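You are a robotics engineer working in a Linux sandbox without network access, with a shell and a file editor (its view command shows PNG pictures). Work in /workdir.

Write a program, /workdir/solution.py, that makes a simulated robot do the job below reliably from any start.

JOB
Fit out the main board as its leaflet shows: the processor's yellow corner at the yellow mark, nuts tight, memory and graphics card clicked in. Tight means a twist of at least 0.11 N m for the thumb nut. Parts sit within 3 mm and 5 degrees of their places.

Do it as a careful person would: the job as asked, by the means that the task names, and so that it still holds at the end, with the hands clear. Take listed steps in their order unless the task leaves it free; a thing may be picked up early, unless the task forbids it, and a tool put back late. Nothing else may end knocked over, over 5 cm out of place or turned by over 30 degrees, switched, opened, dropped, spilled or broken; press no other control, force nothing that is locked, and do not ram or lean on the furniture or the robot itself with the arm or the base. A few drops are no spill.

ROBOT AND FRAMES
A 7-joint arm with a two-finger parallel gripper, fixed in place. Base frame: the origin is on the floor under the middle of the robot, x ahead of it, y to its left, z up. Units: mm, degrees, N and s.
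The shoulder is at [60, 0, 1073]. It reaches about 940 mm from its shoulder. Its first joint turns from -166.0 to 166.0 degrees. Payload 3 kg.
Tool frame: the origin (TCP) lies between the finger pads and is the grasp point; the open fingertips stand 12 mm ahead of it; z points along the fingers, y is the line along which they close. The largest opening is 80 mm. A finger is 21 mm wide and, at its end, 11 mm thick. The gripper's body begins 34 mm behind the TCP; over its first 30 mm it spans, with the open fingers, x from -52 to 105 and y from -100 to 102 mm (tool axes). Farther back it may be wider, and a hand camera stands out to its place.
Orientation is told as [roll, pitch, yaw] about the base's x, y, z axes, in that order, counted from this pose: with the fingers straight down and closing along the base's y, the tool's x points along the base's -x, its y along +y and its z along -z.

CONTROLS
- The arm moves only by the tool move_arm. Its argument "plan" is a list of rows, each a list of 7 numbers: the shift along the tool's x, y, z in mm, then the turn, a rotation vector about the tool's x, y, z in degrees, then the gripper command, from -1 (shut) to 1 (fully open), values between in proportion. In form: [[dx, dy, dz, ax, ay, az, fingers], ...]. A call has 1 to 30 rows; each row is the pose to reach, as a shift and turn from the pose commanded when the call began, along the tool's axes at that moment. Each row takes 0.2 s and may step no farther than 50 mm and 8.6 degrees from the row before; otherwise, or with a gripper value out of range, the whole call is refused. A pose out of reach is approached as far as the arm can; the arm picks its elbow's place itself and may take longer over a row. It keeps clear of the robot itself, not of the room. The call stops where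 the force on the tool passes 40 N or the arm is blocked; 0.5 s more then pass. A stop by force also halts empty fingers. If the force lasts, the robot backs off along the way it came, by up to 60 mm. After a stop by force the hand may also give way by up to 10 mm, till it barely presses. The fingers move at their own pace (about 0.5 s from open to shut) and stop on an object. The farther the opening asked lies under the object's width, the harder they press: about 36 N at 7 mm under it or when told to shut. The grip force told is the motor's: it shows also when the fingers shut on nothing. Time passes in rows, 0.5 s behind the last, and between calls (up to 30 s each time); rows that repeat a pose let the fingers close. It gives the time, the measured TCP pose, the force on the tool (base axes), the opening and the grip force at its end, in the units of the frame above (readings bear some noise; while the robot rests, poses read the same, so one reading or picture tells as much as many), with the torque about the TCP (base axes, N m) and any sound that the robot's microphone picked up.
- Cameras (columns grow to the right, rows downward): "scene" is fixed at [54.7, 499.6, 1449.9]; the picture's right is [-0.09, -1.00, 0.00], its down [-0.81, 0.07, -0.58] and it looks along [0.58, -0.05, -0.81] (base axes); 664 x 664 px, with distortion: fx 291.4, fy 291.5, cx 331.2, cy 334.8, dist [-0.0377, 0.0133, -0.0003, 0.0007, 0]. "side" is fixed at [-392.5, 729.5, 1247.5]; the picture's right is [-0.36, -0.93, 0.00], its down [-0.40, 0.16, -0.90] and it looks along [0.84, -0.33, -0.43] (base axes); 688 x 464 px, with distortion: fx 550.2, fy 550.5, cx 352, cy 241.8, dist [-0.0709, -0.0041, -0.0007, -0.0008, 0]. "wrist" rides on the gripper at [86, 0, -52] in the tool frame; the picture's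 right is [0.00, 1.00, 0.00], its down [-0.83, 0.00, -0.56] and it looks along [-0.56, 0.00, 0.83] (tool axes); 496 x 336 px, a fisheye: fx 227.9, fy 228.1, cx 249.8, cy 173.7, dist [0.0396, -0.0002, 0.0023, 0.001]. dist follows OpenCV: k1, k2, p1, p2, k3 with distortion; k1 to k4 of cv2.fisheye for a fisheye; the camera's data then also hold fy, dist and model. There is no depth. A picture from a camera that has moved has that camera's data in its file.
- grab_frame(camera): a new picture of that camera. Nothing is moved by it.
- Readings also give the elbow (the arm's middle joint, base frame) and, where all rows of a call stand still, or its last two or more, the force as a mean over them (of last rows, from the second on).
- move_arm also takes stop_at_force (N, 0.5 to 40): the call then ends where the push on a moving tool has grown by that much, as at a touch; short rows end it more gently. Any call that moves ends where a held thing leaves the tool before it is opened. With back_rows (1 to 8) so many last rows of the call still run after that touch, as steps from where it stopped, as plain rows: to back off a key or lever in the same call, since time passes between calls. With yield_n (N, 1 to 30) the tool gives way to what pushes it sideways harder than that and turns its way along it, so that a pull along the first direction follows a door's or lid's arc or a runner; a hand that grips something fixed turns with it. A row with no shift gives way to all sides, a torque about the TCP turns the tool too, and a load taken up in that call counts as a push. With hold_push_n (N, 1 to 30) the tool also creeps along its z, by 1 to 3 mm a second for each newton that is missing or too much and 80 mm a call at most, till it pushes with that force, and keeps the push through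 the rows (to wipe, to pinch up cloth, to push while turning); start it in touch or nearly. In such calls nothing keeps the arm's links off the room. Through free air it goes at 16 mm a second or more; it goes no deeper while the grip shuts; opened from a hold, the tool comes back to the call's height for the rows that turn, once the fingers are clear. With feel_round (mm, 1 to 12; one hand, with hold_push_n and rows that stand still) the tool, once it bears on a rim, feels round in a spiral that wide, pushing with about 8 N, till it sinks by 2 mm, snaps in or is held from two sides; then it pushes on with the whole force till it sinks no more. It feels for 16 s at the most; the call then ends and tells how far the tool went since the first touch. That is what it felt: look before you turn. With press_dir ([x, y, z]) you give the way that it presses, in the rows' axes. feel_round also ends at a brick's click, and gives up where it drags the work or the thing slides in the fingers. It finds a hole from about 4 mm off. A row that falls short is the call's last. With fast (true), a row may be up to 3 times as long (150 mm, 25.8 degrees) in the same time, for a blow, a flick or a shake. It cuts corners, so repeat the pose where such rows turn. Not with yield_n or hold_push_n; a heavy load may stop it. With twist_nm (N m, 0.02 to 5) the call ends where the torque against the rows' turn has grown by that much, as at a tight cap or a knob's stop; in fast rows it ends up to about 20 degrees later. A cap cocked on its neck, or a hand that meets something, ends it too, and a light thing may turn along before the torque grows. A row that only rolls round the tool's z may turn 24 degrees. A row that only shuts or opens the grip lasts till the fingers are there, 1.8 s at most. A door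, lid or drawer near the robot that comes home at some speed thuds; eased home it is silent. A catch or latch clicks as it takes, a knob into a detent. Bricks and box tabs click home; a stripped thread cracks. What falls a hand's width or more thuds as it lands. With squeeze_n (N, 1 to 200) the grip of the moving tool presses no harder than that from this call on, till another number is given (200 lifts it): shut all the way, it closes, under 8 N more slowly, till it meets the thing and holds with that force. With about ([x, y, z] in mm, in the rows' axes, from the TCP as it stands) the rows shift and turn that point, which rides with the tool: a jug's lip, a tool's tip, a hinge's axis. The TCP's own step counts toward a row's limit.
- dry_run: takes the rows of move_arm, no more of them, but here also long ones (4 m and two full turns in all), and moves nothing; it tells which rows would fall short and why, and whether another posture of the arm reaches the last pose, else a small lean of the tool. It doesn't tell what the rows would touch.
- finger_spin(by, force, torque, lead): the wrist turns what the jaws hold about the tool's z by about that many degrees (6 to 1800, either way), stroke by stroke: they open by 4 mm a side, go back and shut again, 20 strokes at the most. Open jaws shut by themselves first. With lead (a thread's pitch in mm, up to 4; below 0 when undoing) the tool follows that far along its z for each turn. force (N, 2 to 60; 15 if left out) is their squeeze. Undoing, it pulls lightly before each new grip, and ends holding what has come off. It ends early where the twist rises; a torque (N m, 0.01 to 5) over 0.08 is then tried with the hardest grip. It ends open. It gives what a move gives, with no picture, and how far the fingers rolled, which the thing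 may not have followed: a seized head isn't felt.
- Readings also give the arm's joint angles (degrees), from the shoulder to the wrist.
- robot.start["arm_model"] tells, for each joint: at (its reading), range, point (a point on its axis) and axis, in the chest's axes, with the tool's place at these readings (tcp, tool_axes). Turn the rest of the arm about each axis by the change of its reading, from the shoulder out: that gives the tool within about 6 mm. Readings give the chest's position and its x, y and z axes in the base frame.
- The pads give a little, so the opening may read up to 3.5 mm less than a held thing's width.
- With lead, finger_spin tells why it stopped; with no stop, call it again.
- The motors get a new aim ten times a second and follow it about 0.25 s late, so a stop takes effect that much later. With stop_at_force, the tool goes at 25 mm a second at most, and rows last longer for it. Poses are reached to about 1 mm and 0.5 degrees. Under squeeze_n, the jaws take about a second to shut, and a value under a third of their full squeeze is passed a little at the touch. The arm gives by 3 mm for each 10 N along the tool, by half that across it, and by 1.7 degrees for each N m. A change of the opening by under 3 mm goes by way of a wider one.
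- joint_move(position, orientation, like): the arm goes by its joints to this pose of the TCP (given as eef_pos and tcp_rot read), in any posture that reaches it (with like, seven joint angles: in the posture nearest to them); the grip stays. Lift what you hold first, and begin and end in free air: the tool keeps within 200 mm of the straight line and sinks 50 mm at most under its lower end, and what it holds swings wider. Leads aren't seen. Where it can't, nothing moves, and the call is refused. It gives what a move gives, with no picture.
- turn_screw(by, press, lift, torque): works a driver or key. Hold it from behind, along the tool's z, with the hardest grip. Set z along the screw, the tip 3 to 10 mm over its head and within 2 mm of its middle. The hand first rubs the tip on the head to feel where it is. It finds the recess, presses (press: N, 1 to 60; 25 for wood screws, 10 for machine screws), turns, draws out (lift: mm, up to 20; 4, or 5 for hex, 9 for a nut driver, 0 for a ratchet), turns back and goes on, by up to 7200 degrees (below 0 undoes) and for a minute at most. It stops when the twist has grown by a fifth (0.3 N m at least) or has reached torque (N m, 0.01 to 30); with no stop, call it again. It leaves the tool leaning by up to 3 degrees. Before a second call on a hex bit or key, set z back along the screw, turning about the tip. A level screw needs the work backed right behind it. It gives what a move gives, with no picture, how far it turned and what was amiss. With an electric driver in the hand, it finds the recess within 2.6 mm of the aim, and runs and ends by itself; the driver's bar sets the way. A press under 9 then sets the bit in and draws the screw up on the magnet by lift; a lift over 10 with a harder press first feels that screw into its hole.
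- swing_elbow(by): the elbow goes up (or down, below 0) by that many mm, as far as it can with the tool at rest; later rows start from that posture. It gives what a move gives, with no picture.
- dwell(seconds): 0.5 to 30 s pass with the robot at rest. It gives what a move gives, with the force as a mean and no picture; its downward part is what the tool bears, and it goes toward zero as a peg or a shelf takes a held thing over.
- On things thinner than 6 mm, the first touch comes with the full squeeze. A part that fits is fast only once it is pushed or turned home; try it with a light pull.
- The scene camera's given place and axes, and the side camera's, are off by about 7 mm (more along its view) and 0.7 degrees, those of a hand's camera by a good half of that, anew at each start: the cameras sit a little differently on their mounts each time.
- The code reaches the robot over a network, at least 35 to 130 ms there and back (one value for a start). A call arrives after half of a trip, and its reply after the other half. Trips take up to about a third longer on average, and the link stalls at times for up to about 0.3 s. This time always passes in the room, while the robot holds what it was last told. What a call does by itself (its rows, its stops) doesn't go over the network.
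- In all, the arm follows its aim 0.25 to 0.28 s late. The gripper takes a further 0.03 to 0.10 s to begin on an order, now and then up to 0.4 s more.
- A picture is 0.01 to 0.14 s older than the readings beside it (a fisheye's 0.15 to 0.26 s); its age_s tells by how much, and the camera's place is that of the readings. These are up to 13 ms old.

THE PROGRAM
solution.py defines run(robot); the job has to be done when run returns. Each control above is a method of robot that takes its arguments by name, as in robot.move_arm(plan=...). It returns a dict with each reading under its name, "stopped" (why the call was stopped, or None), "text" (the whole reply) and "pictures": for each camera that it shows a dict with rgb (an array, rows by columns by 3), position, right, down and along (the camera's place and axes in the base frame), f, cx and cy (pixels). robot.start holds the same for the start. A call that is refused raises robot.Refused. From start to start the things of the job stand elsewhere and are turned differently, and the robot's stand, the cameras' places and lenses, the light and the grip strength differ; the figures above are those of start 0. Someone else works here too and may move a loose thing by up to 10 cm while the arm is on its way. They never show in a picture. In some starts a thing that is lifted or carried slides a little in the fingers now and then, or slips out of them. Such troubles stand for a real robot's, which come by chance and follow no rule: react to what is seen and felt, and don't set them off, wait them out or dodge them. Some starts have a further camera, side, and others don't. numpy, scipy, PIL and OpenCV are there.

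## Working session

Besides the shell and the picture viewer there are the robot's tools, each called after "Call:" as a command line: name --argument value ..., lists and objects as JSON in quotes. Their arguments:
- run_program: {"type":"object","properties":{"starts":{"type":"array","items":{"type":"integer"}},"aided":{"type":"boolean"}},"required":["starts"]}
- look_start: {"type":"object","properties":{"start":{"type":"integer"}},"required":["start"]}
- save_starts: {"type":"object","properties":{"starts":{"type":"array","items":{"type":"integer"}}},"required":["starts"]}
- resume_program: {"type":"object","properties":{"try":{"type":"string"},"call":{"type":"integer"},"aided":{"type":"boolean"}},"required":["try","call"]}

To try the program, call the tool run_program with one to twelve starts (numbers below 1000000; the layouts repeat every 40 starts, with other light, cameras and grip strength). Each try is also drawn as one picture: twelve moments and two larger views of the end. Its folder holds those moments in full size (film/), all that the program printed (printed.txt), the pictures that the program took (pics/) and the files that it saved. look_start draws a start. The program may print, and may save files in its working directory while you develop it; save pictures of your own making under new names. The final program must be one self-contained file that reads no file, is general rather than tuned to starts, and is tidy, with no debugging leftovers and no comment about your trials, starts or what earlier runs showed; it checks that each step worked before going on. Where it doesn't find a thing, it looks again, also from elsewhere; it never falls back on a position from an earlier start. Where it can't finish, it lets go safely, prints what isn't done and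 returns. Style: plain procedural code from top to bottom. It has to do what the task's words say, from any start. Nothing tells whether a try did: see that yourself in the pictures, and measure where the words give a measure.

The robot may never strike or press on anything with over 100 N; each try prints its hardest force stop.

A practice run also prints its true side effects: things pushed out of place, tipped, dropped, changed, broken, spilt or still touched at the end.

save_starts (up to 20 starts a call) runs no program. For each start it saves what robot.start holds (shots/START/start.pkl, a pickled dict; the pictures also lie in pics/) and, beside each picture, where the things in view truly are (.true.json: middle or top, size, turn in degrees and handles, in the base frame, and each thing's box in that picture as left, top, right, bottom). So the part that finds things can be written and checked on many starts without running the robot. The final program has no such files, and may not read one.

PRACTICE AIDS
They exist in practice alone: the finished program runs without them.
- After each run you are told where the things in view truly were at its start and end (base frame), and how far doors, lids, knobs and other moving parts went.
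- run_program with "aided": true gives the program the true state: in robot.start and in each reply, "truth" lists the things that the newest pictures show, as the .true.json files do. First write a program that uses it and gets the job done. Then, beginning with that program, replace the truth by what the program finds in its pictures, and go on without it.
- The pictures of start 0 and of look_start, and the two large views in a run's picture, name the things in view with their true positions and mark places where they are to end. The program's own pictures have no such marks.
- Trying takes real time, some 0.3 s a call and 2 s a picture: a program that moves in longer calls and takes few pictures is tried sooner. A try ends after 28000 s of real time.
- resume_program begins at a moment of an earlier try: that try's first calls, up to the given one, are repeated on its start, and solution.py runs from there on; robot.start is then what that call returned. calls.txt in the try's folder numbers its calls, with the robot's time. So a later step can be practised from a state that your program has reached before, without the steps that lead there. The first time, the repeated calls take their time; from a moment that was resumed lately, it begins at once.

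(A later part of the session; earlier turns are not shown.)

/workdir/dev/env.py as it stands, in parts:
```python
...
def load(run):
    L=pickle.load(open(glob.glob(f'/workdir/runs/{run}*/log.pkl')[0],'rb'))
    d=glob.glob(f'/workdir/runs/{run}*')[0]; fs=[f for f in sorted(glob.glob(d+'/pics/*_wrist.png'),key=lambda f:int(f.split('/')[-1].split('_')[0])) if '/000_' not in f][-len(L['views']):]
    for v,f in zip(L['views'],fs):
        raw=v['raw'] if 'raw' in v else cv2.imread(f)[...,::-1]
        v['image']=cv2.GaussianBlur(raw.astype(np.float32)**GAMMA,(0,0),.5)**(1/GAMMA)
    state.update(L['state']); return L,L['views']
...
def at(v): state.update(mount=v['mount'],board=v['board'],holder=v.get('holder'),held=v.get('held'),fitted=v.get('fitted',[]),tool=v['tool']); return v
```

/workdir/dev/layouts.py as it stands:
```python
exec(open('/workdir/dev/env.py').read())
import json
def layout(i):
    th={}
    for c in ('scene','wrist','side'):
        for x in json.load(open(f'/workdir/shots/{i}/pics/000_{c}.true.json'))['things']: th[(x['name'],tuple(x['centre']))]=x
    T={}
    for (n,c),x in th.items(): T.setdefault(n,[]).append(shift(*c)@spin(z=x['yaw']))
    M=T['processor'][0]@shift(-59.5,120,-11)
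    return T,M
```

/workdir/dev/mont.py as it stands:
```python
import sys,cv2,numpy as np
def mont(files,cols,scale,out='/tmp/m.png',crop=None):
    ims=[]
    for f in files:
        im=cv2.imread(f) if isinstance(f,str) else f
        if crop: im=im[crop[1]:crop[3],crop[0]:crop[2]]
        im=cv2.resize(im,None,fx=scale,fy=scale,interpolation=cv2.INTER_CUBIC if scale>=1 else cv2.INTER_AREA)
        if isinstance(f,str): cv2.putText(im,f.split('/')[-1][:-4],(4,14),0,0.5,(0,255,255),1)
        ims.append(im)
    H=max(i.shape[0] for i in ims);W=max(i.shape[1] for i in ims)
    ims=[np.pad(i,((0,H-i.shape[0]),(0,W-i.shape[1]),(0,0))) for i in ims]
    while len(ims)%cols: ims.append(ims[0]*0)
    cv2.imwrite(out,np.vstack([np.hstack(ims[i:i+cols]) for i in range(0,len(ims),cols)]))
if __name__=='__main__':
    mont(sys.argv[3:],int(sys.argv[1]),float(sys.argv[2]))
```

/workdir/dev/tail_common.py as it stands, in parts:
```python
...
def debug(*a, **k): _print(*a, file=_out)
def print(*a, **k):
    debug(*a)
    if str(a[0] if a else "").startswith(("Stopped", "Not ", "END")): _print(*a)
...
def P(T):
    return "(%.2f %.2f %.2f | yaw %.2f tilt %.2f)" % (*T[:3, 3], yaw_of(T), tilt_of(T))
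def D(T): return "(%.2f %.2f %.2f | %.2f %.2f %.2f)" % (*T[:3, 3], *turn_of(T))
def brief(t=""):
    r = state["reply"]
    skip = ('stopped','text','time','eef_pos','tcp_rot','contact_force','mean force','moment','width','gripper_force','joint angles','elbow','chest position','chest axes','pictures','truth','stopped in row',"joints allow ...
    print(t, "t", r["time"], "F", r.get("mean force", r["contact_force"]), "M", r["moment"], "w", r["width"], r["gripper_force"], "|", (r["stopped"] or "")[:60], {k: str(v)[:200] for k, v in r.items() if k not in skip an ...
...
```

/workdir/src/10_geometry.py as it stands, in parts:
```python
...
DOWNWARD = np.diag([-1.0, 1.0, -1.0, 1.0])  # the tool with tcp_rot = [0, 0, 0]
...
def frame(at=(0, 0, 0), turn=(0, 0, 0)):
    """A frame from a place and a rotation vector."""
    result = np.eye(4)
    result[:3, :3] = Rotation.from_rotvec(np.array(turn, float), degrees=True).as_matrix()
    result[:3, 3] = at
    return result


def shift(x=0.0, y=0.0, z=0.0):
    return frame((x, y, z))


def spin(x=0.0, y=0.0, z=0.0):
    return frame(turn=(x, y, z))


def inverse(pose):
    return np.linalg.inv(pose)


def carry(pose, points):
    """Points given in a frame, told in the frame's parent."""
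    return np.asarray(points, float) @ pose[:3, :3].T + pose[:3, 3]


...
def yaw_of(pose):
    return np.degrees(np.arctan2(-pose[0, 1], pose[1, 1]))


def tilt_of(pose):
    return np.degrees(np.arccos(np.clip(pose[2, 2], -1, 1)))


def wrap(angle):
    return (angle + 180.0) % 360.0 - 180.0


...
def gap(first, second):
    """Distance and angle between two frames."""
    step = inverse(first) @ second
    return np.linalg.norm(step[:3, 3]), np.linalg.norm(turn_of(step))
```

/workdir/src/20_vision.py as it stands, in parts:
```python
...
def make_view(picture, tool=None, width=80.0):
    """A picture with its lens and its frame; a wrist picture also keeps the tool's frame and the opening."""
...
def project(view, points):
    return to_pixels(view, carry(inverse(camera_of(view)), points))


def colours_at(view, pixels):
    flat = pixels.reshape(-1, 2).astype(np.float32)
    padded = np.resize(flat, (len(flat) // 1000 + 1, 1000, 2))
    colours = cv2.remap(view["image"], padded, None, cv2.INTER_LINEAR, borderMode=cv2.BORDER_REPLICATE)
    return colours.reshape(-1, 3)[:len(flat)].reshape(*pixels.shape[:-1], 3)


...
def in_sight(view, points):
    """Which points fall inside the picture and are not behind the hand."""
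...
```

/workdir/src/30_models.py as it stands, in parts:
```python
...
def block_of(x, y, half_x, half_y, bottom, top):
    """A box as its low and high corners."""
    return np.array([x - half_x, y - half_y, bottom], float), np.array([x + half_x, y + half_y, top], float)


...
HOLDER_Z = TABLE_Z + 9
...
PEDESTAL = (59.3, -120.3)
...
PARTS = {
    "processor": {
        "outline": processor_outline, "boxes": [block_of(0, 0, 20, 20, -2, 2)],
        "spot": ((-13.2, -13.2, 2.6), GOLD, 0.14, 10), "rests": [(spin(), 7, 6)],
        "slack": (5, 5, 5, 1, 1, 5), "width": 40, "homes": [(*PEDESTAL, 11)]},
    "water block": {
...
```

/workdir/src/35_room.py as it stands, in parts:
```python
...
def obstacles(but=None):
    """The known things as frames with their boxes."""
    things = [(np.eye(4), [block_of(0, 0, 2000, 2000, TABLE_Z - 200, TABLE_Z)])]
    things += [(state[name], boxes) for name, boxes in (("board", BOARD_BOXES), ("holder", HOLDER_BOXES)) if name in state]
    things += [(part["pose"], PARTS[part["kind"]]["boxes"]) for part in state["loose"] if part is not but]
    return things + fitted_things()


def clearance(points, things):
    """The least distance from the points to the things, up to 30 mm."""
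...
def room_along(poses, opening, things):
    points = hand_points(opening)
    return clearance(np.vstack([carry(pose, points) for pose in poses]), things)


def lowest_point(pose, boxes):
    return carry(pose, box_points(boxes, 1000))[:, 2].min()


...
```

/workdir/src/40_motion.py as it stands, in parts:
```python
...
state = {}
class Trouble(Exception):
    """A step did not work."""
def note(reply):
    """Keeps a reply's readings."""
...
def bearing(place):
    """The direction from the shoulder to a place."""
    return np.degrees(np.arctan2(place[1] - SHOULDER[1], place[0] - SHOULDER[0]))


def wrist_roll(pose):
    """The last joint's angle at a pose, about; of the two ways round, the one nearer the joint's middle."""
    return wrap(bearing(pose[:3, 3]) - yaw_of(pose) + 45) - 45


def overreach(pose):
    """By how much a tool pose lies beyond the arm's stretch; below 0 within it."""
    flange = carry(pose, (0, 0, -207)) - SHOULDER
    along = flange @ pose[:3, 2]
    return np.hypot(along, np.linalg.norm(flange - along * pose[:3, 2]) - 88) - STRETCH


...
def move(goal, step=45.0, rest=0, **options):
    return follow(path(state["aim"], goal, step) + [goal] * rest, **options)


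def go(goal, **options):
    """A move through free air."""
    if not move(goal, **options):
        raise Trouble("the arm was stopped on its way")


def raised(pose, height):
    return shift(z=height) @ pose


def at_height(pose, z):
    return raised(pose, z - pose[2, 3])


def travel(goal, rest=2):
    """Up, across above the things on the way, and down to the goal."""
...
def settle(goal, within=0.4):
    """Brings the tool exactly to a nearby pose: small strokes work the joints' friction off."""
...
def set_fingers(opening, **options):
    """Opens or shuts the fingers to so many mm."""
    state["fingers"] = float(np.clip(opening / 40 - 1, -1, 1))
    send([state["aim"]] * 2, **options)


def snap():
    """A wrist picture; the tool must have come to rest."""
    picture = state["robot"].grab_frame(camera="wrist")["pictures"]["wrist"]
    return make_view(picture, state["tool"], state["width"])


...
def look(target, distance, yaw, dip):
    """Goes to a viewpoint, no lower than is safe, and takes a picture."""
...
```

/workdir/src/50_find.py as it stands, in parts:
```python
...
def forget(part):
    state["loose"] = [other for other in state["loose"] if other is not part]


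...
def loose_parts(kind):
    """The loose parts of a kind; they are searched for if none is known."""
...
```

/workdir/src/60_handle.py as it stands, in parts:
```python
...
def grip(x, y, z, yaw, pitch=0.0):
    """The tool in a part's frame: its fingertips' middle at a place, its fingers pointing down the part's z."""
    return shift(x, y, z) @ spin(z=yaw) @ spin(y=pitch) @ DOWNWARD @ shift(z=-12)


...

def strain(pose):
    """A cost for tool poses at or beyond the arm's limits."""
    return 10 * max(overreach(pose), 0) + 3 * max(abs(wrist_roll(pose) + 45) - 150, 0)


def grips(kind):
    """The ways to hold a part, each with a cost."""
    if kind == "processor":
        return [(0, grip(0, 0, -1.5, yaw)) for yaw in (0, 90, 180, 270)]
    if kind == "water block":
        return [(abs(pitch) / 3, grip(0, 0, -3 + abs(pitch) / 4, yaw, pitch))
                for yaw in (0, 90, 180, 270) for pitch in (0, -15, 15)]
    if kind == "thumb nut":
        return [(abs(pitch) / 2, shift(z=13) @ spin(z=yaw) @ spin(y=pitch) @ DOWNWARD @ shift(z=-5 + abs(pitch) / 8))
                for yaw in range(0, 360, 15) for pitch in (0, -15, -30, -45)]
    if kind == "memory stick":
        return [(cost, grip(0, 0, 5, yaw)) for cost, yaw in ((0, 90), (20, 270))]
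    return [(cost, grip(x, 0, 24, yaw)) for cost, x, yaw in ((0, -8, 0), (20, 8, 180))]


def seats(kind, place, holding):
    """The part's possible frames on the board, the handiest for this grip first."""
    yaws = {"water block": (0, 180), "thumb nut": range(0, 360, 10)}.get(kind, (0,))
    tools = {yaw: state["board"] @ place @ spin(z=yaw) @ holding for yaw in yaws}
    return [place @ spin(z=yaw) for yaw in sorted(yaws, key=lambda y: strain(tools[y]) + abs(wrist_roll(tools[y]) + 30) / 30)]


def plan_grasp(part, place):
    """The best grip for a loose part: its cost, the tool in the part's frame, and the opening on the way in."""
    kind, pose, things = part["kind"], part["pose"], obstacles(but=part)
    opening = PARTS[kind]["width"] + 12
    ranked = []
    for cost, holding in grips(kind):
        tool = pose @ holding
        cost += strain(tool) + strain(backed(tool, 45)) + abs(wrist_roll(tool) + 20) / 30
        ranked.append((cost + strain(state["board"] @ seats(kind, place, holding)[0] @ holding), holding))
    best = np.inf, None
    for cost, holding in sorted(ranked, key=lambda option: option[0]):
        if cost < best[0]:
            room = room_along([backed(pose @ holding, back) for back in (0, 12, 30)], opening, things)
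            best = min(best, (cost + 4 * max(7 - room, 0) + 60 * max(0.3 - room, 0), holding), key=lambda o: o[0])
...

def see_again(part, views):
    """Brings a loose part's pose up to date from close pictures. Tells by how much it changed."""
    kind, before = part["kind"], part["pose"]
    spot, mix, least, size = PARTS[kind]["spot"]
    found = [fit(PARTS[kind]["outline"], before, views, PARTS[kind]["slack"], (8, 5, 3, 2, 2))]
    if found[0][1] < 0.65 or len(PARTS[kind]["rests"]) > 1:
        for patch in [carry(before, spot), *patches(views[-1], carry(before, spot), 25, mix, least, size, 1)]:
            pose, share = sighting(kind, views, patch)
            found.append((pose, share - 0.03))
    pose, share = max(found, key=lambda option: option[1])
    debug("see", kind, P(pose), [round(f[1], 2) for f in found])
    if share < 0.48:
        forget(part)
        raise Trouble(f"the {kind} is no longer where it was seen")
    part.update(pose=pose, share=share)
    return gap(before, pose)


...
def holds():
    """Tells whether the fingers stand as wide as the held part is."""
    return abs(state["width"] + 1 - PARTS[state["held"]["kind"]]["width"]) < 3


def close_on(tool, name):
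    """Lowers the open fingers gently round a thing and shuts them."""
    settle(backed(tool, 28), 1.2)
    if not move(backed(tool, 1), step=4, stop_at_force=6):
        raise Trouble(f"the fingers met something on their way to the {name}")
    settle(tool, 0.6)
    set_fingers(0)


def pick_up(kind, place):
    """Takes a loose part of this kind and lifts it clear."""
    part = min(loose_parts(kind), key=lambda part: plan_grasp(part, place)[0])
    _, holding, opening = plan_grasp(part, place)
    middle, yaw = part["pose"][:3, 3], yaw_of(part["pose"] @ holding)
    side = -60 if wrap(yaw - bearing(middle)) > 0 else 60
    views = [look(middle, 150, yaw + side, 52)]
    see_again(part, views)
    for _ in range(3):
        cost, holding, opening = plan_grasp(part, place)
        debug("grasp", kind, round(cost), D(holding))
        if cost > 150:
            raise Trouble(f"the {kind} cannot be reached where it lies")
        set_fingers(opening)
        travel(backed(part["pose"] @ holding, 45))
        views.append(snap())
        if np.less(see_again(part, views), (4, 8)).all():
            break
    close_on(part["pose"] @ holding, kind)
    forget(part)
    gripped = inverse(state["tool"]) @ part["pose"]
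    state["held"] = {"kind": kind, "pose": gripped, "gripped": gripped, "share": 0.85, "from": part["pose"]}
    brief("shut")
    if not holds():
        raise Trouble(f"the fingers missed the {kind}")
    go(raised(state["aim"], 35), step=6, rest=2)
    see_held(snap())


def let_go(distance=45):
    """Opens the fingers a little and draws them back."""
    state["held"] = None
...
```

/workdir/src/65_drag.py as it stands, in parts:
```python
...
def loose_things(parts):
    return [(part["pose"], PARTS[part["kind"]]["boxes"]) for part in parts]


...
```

```bash
cd /workdir && grep -v '^  #\|^held\|^board\|^aim' runs/018_start26/log.txt | cut -c1-220 | head -120
```

```text
calibrated (641.55 487.88 766.94 | yaw -149.31 tilt 0.00) [ 87.43  -1.83 -50.94]
holder (411.83 653.48 749.00 | yaw -44.89 tilt 0.00) 0.52
survey 
   graphics card (494.18 734.86 806.18 | yaw -45.22 tilt 1.08) 0.92 
   thumb nut (286.40 553.96 762.02 | yaw 180.00 tilt 179.99) 0.92 
   memory stick (338.73 719.16 769.48 | yaw -45.11 tilt 0.01) 0.91 
   water block (444.12 620.54 765.64 | yaw 135.07 tilt 0.04) 0.88 
   thumb nut (349.06 797.69 752.98 | yaw -0.00 tilt 0.01) 0.88 
   memory stick (373.60 682.90 769.48 | yaw -44.99 tilt 0.01) 0.83 
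   processor (369.52 525.03 761.50 | yaw -44.39 tilt 0.10) 0.80 
   thumb nut (247.01 562.08 753.00 | yaw 180.00 tilt 179.98) 0.72 
   thumb nut (270.70 728.98 753.01 | yaw 0.00 tilt 0.02) 0.71 
   thumb nut (653.40 593.40 775.41 | yaw -161.59 tilt 89.99) 0.56
===== processor
drag board [-42.34 -42.51   0.  ] 2
dragged t 71.8 F [6.94, 5.69, 0.33] M [0.14, 0.35, 0.97] w 18.4 37.6 |  
see processor (370.07 524.81 761.13 | yaw -45.08 tilt 0.16) [0.87]
grasp processor 1 (0.00 0.00 10.50 | 127.28 -127.28 -0.00)
see processor (369.87 525.24 760.23 | yaw -45.03 tilt 0.45) [0.85]
shut t 101.3 F [0.29, -0.22, -0.23] M [-0.03, 0.0, 0.01] w 38.7 37.9 |  
slid? 0.6 0.63
down (-0.51 -0.11 0.66 | -0.16 0.26 -0.03) t 133.2 F [0.6, -0.1, 0.4] M [0.0, 0.03, -0.02] w 38.7 38.1 | stopped in row 8: the force on the tool changed by as much a 
fitted? processor (-0.22 0.38 0.31 | -0.41 0.11 -0.33) 0.71
===== water block
see water block (444.30 621.00 766.55 | yaw 135.10 tilt 0.06) [0.88]
grasp water block 1 (0.00 0.00 9.00 | 127.28 127.28 0.00)
see water block (444.31 620.98 766.59 | yaw 135.10 tilt 0.09) [0.9]
shut t 156.9 F [-0.02, -0.04, 0.32] M [0.02, 0.0, -0.01] w 49.6 37.8 |  
down (-0.15 0.16 0.44 | 0.13 -0.16 -0.07) t 170.3 F [0.1, 1.6, -1.5] M [0.02, -0.01, -0.01] w 49.6 38.3 | stopped in row 15: the force on the tool changed by as much  
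fitted? water block (-0.34 0.18 0.28 | 0.02 -0.02 -0.03) 0.9
===== thumb nut
see thumb nut (270.99 729.87 752.97 | yaw 0.01 tilt 0.03) [0.64, 0.61, 0.62]
grasp thumb nut 0 (0.00 0.00 18.00 | 127.28 -127.28 -0.00)
see thumb nut (271.24 729.94 752.73 | yaw 0.02 tilt 0.07) [0.71, 0.68, 0.68]
shut t 200.8 F [-0.36, 0.22, 2.11] M [0.03, 0.1, -0.03] w 14.4 37.7 |  
slid? 0.78 0.88
down (0.24 -0.26 8.49 | 0.03 0.16 -0.12) t 215.1 F [-0.5, -0.2, -0.3] M [-0.04, 0.01, -0.01] w 14.4 38.4 | stopped in row 7: the force on the tool changed by as much a 
spin 1080 (0.08 -0.35 24.30 | 0.56 -0.03 -50.54) t 281.0 F [0.05, 0.15, 0.06] M [-0.02, -0.03, -0.03] w 24.5 0.2 |  {'fingers rolled': '1040.0', 'strokes': '7'}
fitted? thumb nut (0.16 -0.10 2.12 | 0.06 0.01 0.00) 0.82
spin 1080 (-0.35 0.15 17.30 | 0.31 0.65 -51.15) t 357.1 F [0.21, -0.16, -0.09] M [0.03, 0.01, -0.02] w 24.5 0.0 |  {'fingers rolled': '1080.0', 'strokes': '7'}
fitted? thumb nut (0.11 -0.19 0.04 | 0.03 -0.02 0.00) 0.75
spin 379 (-0.22 0.32 16.79 | -0.50 -0.24 140.38) t 382.4 F [0.05, 0.11, -0.12] M [-0.01, 0.02, 0.02] w 24.5 0.1 | the twist at the wrist rose to the torque asked for {'fingers rolled': '32.0', 'strokes': '2'}
fitted? thumb nut (0.63 -0.19 0.69 | -0.02 -0.07 -0.00) 0.82
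TQ {'name': 'thumb nut', 'centre': [597.0, 531.0, 794.0], 'size': [16.0, 16.0, 26.0], 'yaw': 141.0, 'tilt': 0, 'foot_top_z': [781.0, 807.0]}
TQ 0.12 yaw 133.0 t 400.9 F [0.08, 0.07, -0.03] M [0.02, -0.02, 0.05] w 24.5 0.1 | the twist at the wrist rose to the torque asked for {'fingers rolled': '2.0', 'strokes': '2'}
fitted? thumb nut (0.32 -0.13 0.40 | -0.04 -0.05 -0.00) 0.84
TQ 0.16 yaw 126.0 t 435.5 F [0.23, 0.09, -0.26] M [-0.01, 0.01, -0.02] w 24.7 0.1 |  {'fingers rolled': '300.0', 'strokes': '4'}
fitted? thumb nut (0.17 0.09 0.19 | 0.10 0.03 0.00) 0.81
TQ 0.20 yaw 124.0 t 460.2 F [0.4, 0.17, -0.07] M [-0.01, 0.02, 0.0] w 24.7 0.1 |  {'fingers rolled': '300.0', 'strokes': '3'}
fitted? thumb nut (0.11 -0.31 -0.09 | 0.07 -0.17 0.00) 0.79
TQ 0.25 yaw 123.0 t 494.2 F [0.05, -0.25, -0.16] M [0.0, 0.0, 0.0] w 23.5 0.0 |  {'fingers rolled': '300.0', 'strokes': '3'}
fitted? thumb nut (0.17 -0.04 0.12 | 0.10 0.01 0.00) 0.89
TQ 0.30 yaw 121.0 t 524.5 F [0.26, -0.15, -0.1] M [-0.03, 0.02, -0.02] w 24.6 0.1 |  {'fingers rolled': '300.0', 'strokes': '3'}
fitted? thumb nut (0.19 0.05 0.21 | 0.01 0.03 0.00) 0.81
TQ 0.40 yaw 120.0 t 547.9 F [0.14, 0.07, 0.31] M [0.03, 0.01, 0.02] w 24.6 0.1 |  {'fingers rolled': '300.0', 'strokes': '3'}
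fitted? thumb nut (-0.08 -0.26 -0.11 | 0.14 -0.12 0.00) 0.68
TQ 0.60 yaw 119.0 t 576.2 F [-0.04, -0.22, 0.02] M [0.02, 0.01, 0.0] w 24.6 0.0 |  {'fingers rolled': '300.0', 'strokes': '3'}
fitted? thumb nut (0.09 0.13 0.24 | -0.11 -0.06 0.00) 0.92
time: 576.2
eef_pos: [596.2, 530.6, 810.3]
tcp_rot: [0.1, 0.2, -4.3]
contact_force: [0.2, 0.4, -0.2]
mean force: [-0.04, -0.22, 0.02]
moment: [0.02, 0.01, 0.0]
width: 24.6
gripper_force: 0.0
joint angles: [43.8, 56.4, 1.2, 70.2, -1.0, 53.5, 49.4]
elbow: [283.3, 213.7, 1181.4]
chest position: [-0.1, -0.0, 1073.0]
chest axes: [[1.0, 0.0, 0.0], [0.0, 1.0, 0.0], [0.0, 0.0, 1.0]]
fingers rolled: 300.0
strokes: 3
fitted? thumb nut (0.21 -0.05 -0.19 | -0.06 -0.06 0.00) 0.87
===== thumb nut
see thumb nut (349.27 798.14 752.96 | yaw 0.00 tilt 0.01) [0.77, 0.73, 0.74]
grasp thumb nut 221 (-0.44 -0.44 14.08 | -57.99 140.00 15.54)
TROUBLE the thumb nut cannot be reached where it lies
 t 589.2 F [-0.07, 0.07, 0.01] M [0.01, -0.02, -0.03] w 34.8 0.0 |  
holder (411.96 653.80 749.00 | yaw -44.90 tilt 0.00) 0.53
survey 
   graphics card (494.14 734.90 806.73 | yaw -45.10 tilt 0.99) 0.91 
   thumb nut (617.92 527.90 780.45 | yaw -0.00 tilt 0.02) 0.89 
   thumb nut (348.95 797.72 752.97 | yaw -0.00 tilt 0.00) 0.86 
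   memory stick (374.16 683.75 769.43 | yaw -44.95 tilt 0.03) 0.85 
   memory stick (338.43 718.94 769.46 | yaw -44.64 tilt 0.01) 0.79 
   thumb nut (246.65 562.44 753.01 | yaw 180.00 tilt 179.99) 0.68 
   thumb nut (606.87 563.38 775.41 | yaw 18.90 tilt 90.00) 0.47
see thumb nut (599.16 539.64 780.39 | yaw -0.00 tilt 0.01) [0.17, 0.19, 0.37]
TROUBLE the thumb nut is no longer where it was seen
 t 627.0 F [-0.03, -0.08, 0.05] M [-0.02, 0.03, 0.04] w 79.7 0.0 |  
holder (412.08 653.61 748.99 | yaw -44.91 tilt 0.00) 0.53
survey 
   graphics card (494.23 734.76 806.65 | yaw -45.08 tilt 0.95) 0.91 
   thumb nut (617.29 528.21 780.47 | yaw -0.00 tilt 0.01) 0.90 
   thumb nut (348.84 797.14 753.00 | yaw -0.00 tilt 0.01) 0.89 
   memory stick (373.64 683.10 769.50 | yaw -44.97 tilt 0.01) 0.84 
   memory stick (338.85 719.14 769.40 | yaw -44.82 tilt 0.02) 0.79 
   thumb nut (246.50 562.41 753.01 | yaw 180.00 tilt 179.98) 0.67 
   thumb nut (813.01 314.30 748.04 | yaw -139.74 tilt 89.99) 0.54
see thumb nut (599.36 539.64 780.39 | yaw -0.00 tilt 0.01) [0.13, 0.09, 0.37]
TROUBLE the thumb nut is no longer where it was seen
 t 663.6 F [0.53, -0.19, 0.15] M [0.01, -0.04, 0.0] w 79.7 0.0 |  
holder (412.26 654.01 748.99 | yaw -44.88 tilt 0.00) 0.54
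survey 
   graphics card (494.61 735.43 806.37 | yaw -45.05 tilt 1.03) 0.90 
   thumb nut (348.70 797.47 752.99 | yaw -0.00 tilt 0.01) 0.87 
   memory stick (373.86 683.36 769.48 | yaw -44.95 tilt 0.00) 0.85 
   thumb nut (617.92 527.95 780.44 | yaw -0.00 tilt 0.01) 0.85 
   memory stick (338.77 719.32 769.41 | yaw -45.11 tilt 0.02) 0.78 
   thumb nut (252.14 562.50 752.98 | yaw 0.00 tilt 0.01) 0.66 
   thumb nut (813.33 314.14 748.04 | yaw -139.31 tilt 90.00) 0.52
see thumb nut (251.41 562.46 752.95 | yaw 0.00 tilt 0.02) [0.69, 0.65, 0.65]
grasp thumb nut 0 (0.00 0.00 18.00 | 127.28 -127.28 -0.00)
see thumb nut (251.72 562.78 752.79 | yaw 0.01 tilt 0.02) [0.66, 0.62, 0.63]
shut t 711.8 F [-0.06, -0.03, -0.16] M [-0.01, -0.03, -0.04] w 14.3 38.3 |  
down (-0.35 -0.62 4.85 | -0.41 0.12 -0.18) t 723.6 F [0.2, 0.6, 0.1] M [-0.05, -0.01, -0.04] w 14.3 38.2 | stopped in row 9: the force on the tool changed by as much a 
spin 1080 (0.14 -0.48 20.64 | -0.03 -0.47 -60.79) t 787.8 F [-0.42, -0.01, -0.27] M [-0.01, -0.03, 0.02] w 24.3 0.0 |  {'fingers rolled': '1050.0', 'strokes': '7'}
fitted? thumb nut (-0.06 -0.01 2.58 | 0.06 -0.13 0.00) 0.82
spin 1080 (-0.61 0.06 18.19 | 0.59 -0.23 -61.79) t 862.2 F [0.13, 0.32, 0.06] M [0.0, 0.02, 0.0] w 24.3 0.0 |  {'fingers rolled': '1080.0', 'strokes': '7'}
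fitted? thumb nut (-0.02 -0.13 0.11 | -0.07 0.11 0.00) 0.73
```

```bash
cd /workdir && cat > /tmp/a.py <<'E'
exec(open('/workdir/dev/layouts.py').read())
ms=[]
for i in range(40):
    s=pickle.load(open(f'shots/{i}/start.pkl','rb')); note(s); v=make_view(s['pictures']['wrist']); m=inverse(state['tool'])@v['told']
    ms.append([*m[:3,3],np.degrees(np.arcsin(m[2,2])),*v['focus'],*v['image'].shape[:2],v['fisheye'],s['width']])
ms=np.array(ms); print(ms.min(0),ms.max(0)); print(np.unique(ms[:,:4].round(),axis=0)); print([k for k in s]); 
seen={}
for i in range(40):
    for c in ('scene','wrist','side'):
        for x in json.load(open(f'/workdir/shots/{i}/pics/000_{c}.true.json'))['things']:
            seen.setdefault(x['name'],set()).add((tuple(x['size']),tuple(x.get('foot_top_z',()))))
for k,v in seen.items(): print(k,sorted(v)[:6])
for i in range(40):
    T,M=layout(i)
    print(i,[(*carry(inverse(M),n[:3,3])[:2].round().astype(int).tolist(),int(n[2,3]),int(np.hypot(n[0,3]-60,n[1,3]))) for n in T['thumb nut'] if np.hypot(n[0,3]-60,n[1,3])>775 or carry(inverse(M),n[:3,3])[0]<-175], 'blk',*[(*carry(inverse(M),n[:3,3])[:2].round().astype(int).tolist(),int(n[2,3]),int(np.hypot(n[0,3]-60,n[1,3]))) for n in T['water block']])
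E
python3 /tmp/a.py
```

```text
[ 85.1   -1.4  -52.9   55.71 227.9  228.1  336.   496.     1.    79.6 ] [ 87.6    0.9  -50.7   55.92 227.9  228.1  336.   496.     1.    80.2 ]
[[ 85.  -0. -52.  56.]
 [ 85.   0. -51.  56.]
 [ 85.   1. -51.  56.]
 [ 86.  -1. -53.  56.]
 [ 86.  -1. -52.  56.]
 [ 86.   0. -53.  56.]
 [ 86.   0. -52.  56.]
 [ 86.   0. -51.  56.]
 [ 86.   1. -53.  56.]
 [ 86.   1. -52.  56.]
 [ 87.  -1. -52.  56.]
 [ 87.   0. -52.  56.]
 [ 87.   1. -53.  56.]
 [ 87.   1. -52.  56.]
 [ 88.   0. -53.  56.]]
['stopped', 'text', 'time', 'eef_pos', 'tcp_rot', 'contact_force', 'moment', 'width', 'gripper_force', 'joint angles', 'elbow', 'chest position', 'chest axes', 'pictures', 'arm_model']
main board [((225.0, 225.0, 50.0), (740.0, 790.0))]
processor [((40.0, 40.0, 4.0), (758.0, 762.0))]
water block [((93.0, 93.0, 24.0), (737.0, 773.0)), ((93.0, 93.0, 24.0), (737.0, 779.0)), ((93.0, 93.0, 24.0), (737.0, 781.0)), ((93.0, 93.0, 24.0), (737.0, 782.0)), ((93.0, 93.0, 24.0), (744.0, 788.0)), ((93.0, 93.0, 24.0), (745.0, 783.0))]
thumb nut [((16.0, 16.0, 26.0), (736.0, 759.0)), ((16.0, 16.0, 26.0), (740.0, 766.0)), ((16.0, 16.0, 26.0), (749.0, 775.0))]
memory stick [((7.0, 133.0, 41.0), (749.0, 790.0))]
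graphics card [((172.0, 37.0, 112.0), (740.0, 777.0)), ((172.0, 37.0, 112.0), (743.0, 834.0)), ((172.0, 37.0, 112.0), (749.0, 861.0))]
keycap [((18.0, 18.0, 12.0), (740.0, 751.0))]
parts holder [((245.0, 320.0, 39.0), (740.0, 779.0))]
arcade stick case [((286.0, 196.0, 92.0), (740.0, 831.0))]
0 [(-182, -168, 753, 630)] blk (57, 30, 766, 707)
1 [(-221, -198, 753, 562), (-178, -188, 753, 538)] blk (89, -41, 762, 552)
2 [] blk (45, -1, 767, 778)
3 [(-165, 14, 753, 785)] blk (69, 3, 766, 659)
4 [] blk (62, 28, 766, 707)
5 [(-163, -53, 753, 783)] blk (105, -7, 762, 706)
6 [] blk (142, 11, 758, 683)
7 [(-193, -96, 753, 671)] blk (93, 6, 762, 708)
8 [] blk (44, 0, 767, 702)
9 [] blk (85, 19, 764, 627)
10 [] blk (75, 6, 766, 700)
11 [] blk (98, -16, 762, 577)
12 [(-196, -169, 753, 623)] blk (34, -13, 767, 702)
13 [] blk (135, -2, 759, 727)
14 [] blk (88, 19, 764, 673)
15 [] blk (44, 0, 767, 736)
16 [(-215, -27, 753, 810)] blk (67, 27, 766, 789)
17 [] blk (45, -1, 767, 627)
18 [] blk (62, 8, 767, 670)
19 [(-218, -172, 753, 606)] blk (86, 0, 764, 653)
20 [] blk (55, 23, 767, 704)
21 [(-204, -175, 753, 648)] blk (85, -17, 764, 697)
22 [(-182, -38, 753, 788), (-184, -134, 753, 709)] blk (50, -34, 765, 700)
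23 [] blk (48, 17, 767, 696)
24 [] blk (132, 8, 759, 569)
25 [(-183, -60, 753, 665)] blk (44, 0, 767, 605)
26 [(-149, 59, 753, 849)] blk (44, 0, 767, 730)
27 [(-181, -184, 753, 547)] blk (16, 26, 766, 652)
28 [] blk (101, 7, 762, 710)
29 [(-178, -146, 753, 636)] blk (38, -34, 765, 704)
30 [] blk (43, 0, 767, 718)
31 [] blk (63, 4, 767, 728)
32 [(-191, -173, 753, 639)] blk (45, -1, 767, 691)
33 [] blk (44, 0, 767, 578)
34 [(-187, -164, 753, 636), (-177, -123, 753, 669)] blk (92, 27, 762, 759)
35 [(-170, -45, 753, 821)] blk (96, 27, 762, 768)
36 [] blk (156, -63, 755, 668)
37 [] blk (82, 15, 765, 656)
38 [] blk (58, 44, 764, 690)
39 [] blk (84, 0, 764, 614)
```

```bash
cd /workdir && cat > /tmp/a.py <<'E'
exec(open('/workdir/dev/env.py').read())
L,V=load('017'); at(V[8]); H=state['holder']
for cx,cy in ((-260,-130),(-260,-80),(-260,-20),(-330,-100),(-330,-20)):
    out=[]
    for z in range(750,840,2):
        g=np.stack(np.meshgrid(np.arange(-28,28,1.),np.arange(-28,28,1.),[0]),-1).reshape(-1,3)+(cx,cy,z-749); Q=carry(H,g)
        c=[]
        for a,b in ((5,8),(5,6),(6,8)):
            m=in_sight(V[a],Q)&in_sight(V[b],Q)
            if m.mean()>.4: c.append(np.corrcoef(*[colours_at(V[k],project(V[k],Q[m])).mean(1) for k in (a,b)])[0,1])
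        out.append((round(np.mean(c),2) if c else 0,z))
    print(cx,cy,max(out))
im=cv2.imread('shots/19/pics/000_side.png'); im2=cv2.imread('shots/16/pics/000_side.png')
mont([im,im2],2,.9)
E
python3 /tmp/a.py
```

```text
-260 -130 (np.float64(1.0), 820)
-260 -80 (np.float64(0.98), 794)
-260 -20 (np.float64(0.97), 794)
-330 -100 (np.float64(1.0), 796)
-330 -20 (np.float64(0.99), 796)
```

View /tmp/m.png

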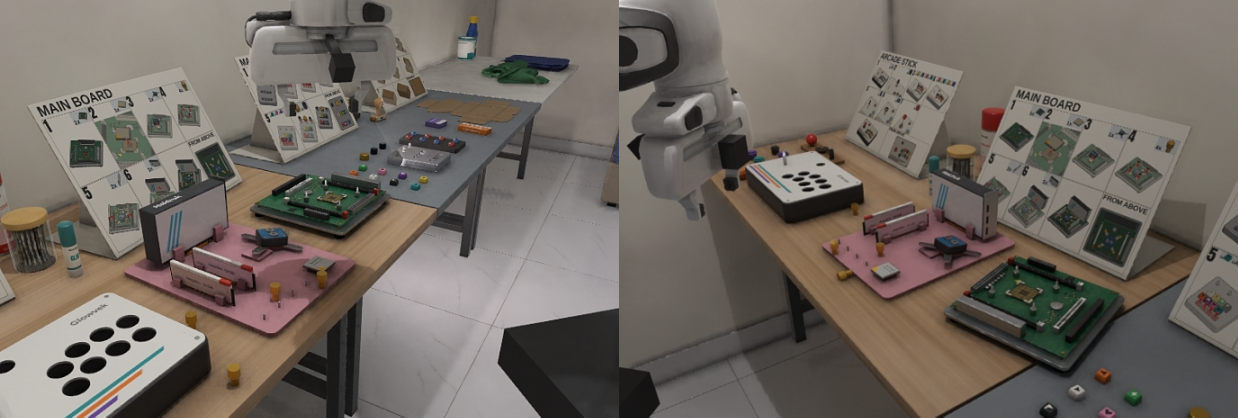

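```bash
cd /workdir
python3 - <<'E'
p='src/60_handle.py'; s=open(p).read()
a=s.index('def strain'); b=s.index('def see_again')
s=s[:a]+'''def strain(pose):
    """A cost for tool poses at or beyond the arm's limits."""
    return 10 * max(overreach(pose), 0) + 3 * max(abs(wrist_roll(pose) + 45) - 150, 0)


def awkwardness(tool):
    """A cost for coming down to a tool pose, whatever stands in the way."""
    return strain(tool) + strain(raised(tool, 45)) + abs(wrist_roll(tool) + 20) / 30 + lean_of(tool) / 2


def crowding(tool, opening, things):
    """A cost for coming down to a tool pose close by things, or where the hand has met something before."""
    room = room_along([raised(tool, height) for height in (0, 12, 30)], opening, things)
    met = [other for other in state["met"] if gap(other, tool)[0] < 10 and abs(other[:3, 1] @ tool[:3, 1]) > 0.9]
    return 4 * max(7 - room, 0) + 100 * max(0.5 - room, 0) + 30 * len(met)


def lean_of(tool):
    return tilt_of(tool @ DOWNWARD)


def nut_grip(yaw, pitch, side, depth):
    """The tool in a nut's frame, with the head's middle so far beside the pads' middle and behind their tips."""
    return shift(z=7) @ spin(z=yaw) @ spin(y=pitch) @ DOWNWARD @ shift(side, 0, depth - 12)


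# The ways to hold each part, with their costs. A nut that is not held from straight above its head has to be set
# down and taken anew: once if it is far away or lies on its side, twice if it stands on its head.
GRIPS = {
    "processor": [(0, grip(0, 0, -1.5, yaw)) for yaw in (0, 90, 180, 270)],
    "water block": [(abs(pitch) / 3, grip(0, 0, -3 + abs(pitch) / 4, yaw, pitch))
                    for pitch in (0, -8, 8, -16, 16) for yaw in (0, 90, 180, 270)],
    "thumb nut": [(cost, nut_grip(yaw, *form))
                  for cost, form in [(0, (0, 0, 1)), *[(45, (k * p, 0, 1)) for p in (7, 11, 15, 20, 27) for k in (-1, 1)],
                                     (45, (-42, 5, 2)), (110, (90, 0, 5)), (90, (-135, 5, 0)), (90, (160, 0, 1))]
                  for yaw in range(0, 360, 15)],
    "memory stick": [(0, grip(0, 0, 5, 90)), (20, grip(0, 0, 5, 270))],
    "graphics card": [(0, grip(-8, 0, 24, 0)), (20, grip(8, 0, 24, 180))],
}


def seats(kind, place, holding):
    """The part's possible frames on the board, the handiest for this grip first."""
    yaws = {"water block": (0, 180), "thumb nut": range(0, 360, 20)}.get(kind, (0,))
    return sorted((place @ spin(z=yaw) for yaw in yaws), key=lambda seat: awkwardness(state["board"] @ seat @ holding))


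def cheapest(options, extra):
    """The least total cost of options (cost, choice) with a further cost that is slow to tell, and its choice."""
    best = np.inf, None
    for cost, choice in sorted(options, key=lambda option: option[0]):
        if cost < best[0]:
            best = min(best, (cost + extra(choice), choice), key=lambda option: option[0])
    return best


def bystanders(place):
    """Beside the holder, things that the job does not use may stand close to a part."""
    x, y, _ = carry(inverse(state["holder"]), place)
    return [(state["holder"], [block_of(x + np.sign(x) * 122, y, 100, 200, -9, 48)])] if abs(x) > 122.5 else []


def plan_grasp(part, place):
    """The best grip for a loose part: its cost, and the tool in the part's frame."""
    kind, pose, things = part["kind"], part["pose"], obstacles(but=part)
    opening, unknown = PARTS[kind]["width"] + 12, bystanders(pose[:3, 3])

    def extra(holding):
        cost = crowding(pose @ holding, opening, things) + min(2 * max(-room_along([pose @ holding], opening, unknown), 0), 30)
        return cost if kind == "thumb nut" else cost + strain(state["board"] @ seats(kind, place, holding)[0] @ holding)

    return cheapest([(cost + awkwardness(pose @ holding), holding) for cost, holding in GRIPS[kind]
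                     if lean_of(pose @ holding) < 53 and (kind != "thumb nut" or abs((pose @ holding)[2, 1]) < 0.1)], extra)


'''+s[b:]
a=s.index('def close_on')
s=s[:a]+'''def close_on(tool, name):
    """Lowers the open fingers gently round a thing and shuts them."""
    settle(raised(tool, 40), 1.2)
    if not move(raised(tool, 1), step=4, stop_at_force=6):
        state["met"].append(tool)
        raise Trouble(f"the hand met something on its way to the {name}")
    settle(tool, 0.6)
    set_fingers(0)


def pick_up(kind, place):
    """Takes a loose part of this kind and lifts it clear."""
    part = min(loose_parts(kind), key=lambda part: plan_grasp(dict(part, pose=presumed(part)), place)[0])
    middle, yaw = part["pose"][:3, 3], bearing(part["pose"][:3, 3])
    if kind in ("memory stick", "graphics card"):
        yaw = yaw_of(part["pose"] @ GRIPS[kind][0][1])
    views = [look(middle, 150, yaw + (-55 if wrap(yaw - bearing(middle)) > 0 else 55), 50)]
    see_again(part, views)
    for _ in range(3):
        cost, holding = plan_grasp(part, place)
        debug("grasp", kind, round(cost), D(holding), "tool", P(part["pose"] @ holding @ DOWNWARD))
        if cost > 260:
            raise Trouble(f"the {kind} cannot be reached where it lies")
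        set_fingers(PARTS[kind]["width"] + 12)
        travel(raised(part["pose"] @ holding, 45))
        views.append(snap())
        if np.less(see_again(part, views), (4, 8)).all():
            break
    close_on(part["pose"] @ holding, kind)
    forget(part)
    gripped = inverse(state["tool"]) @ part["pose"]
    state["held"] = {"kind": kind, "pose": gripped, "gripped": gripped, "share": 0.85, "from": part["pose"]}
    brief("shut")
    if not holds():
        raise Trouble(f"the fingers missed the {kind}")
    go(raised(state["aim"], 35), step=6, rest=2)


def let_go(height=45):
    """Opens the fingers a little and draws them up."""
    state["held"] = None
    set_fingers(min(state["width"] + 10, 80))
    go(raised(state["aim"], height), step=15, rest=2)


def set_down(pose):
    """Lowers the held part to a pose till it touches, and leaves it there."""
    kind, tool = state["held"]["kind"], pose @ inverse(state["held"]["pose"])
    travel(raised(tool, 40))
    move(raised(tool, 8), step=4, stop_at_force=6)
    settle(raised(tool, 8), 1.0)
    move(raised(tool, -2.5), step=1.2, stop_at_force=3)
    brief("set down " + D(inverse(tool) @ state["tool"]))
    let_go()
    state["loose"].append({"kind": kind, "pose": pose, "share": 1.0})


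def turn_nut(place):
    """Sets a nut that is held aslant down on the holder: upright if the hand can lean that far, else on its side."""
    held, things = state["held"]["pose"], obstacles()
    askew = np.degrees(np.arctan2(-held[0, 2], -held[2, 2]))
    upright = abs(askew) < 50
    lean = -np.clip(askew, -39, 39) if upright else np.sign(askew) * np.clip(abs(askew), 90, 110) - askew
    spots = [(*PEDESTAL, 9), (45, 0, 6)] * upright + [(x, y, 0) for x in (15, 90) for y in (-75, -50)]
    options = []
    for spot in spots:
        for yaw in range(0, 360, 20):
            pose = spin(z=yaw) @ spin(y=lean) @ DOWNWARD @ held
            pose[:3, 3] = carry(state["holder"], spot)
            pose = raised(pose, pose[2, 3] - lowest_point(pose, [block_of(0, 0, 0, 0, -13, 13)]) + (0 if upright else 6))
            options.append((awkwardness(pose @ inverse(held)), pose))

    def extra(pose):
        state["held"], holding = None, state["held"]
        cost = crowding(pose @ inverse(held), 25, things)
        if not upright:
            lying = frame(pose[:3, 3], (0, 0, np.degrees(np.arctan2(pose[1, 2], pose[0, 2])))) @ spin(y=90)
            cost += plan_grasp({"kind": "thumb nut", "pose": at_height(lying, HOLDER_Z + 8)}, place)[0]
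        state["held"] = holding
        return cost + 5 * max(25 - clearance(pose[None, :3, 3], loose_things(state["loose"])), 0)

    cost, pose = cheapest(options, extra)
    debug("turn nut", round(askew), round(lean), round(cost), P(pose), "tool", P(pose @ inverse(held) @ DOWNWARD))
    set_down(pose)


'''
open(p,'w').write(s)
E
sed -n '/def pick_up/,/^def let_go/p' src/60_handle.py | head -5
```

```text
def pick_up(kind, place):
    """Takes a loose part of this kind and lifts it clear."""
    part = min(loose_parts(kind), key=lambda part: plan_grasp(dict(part, pose=presumed(part)), place)[0])
    middle, yaw = part["pose"][:3, 3], bearing(part["pose"][:3, 3])
    if kind in ("memory stick", "graphics card"):
```

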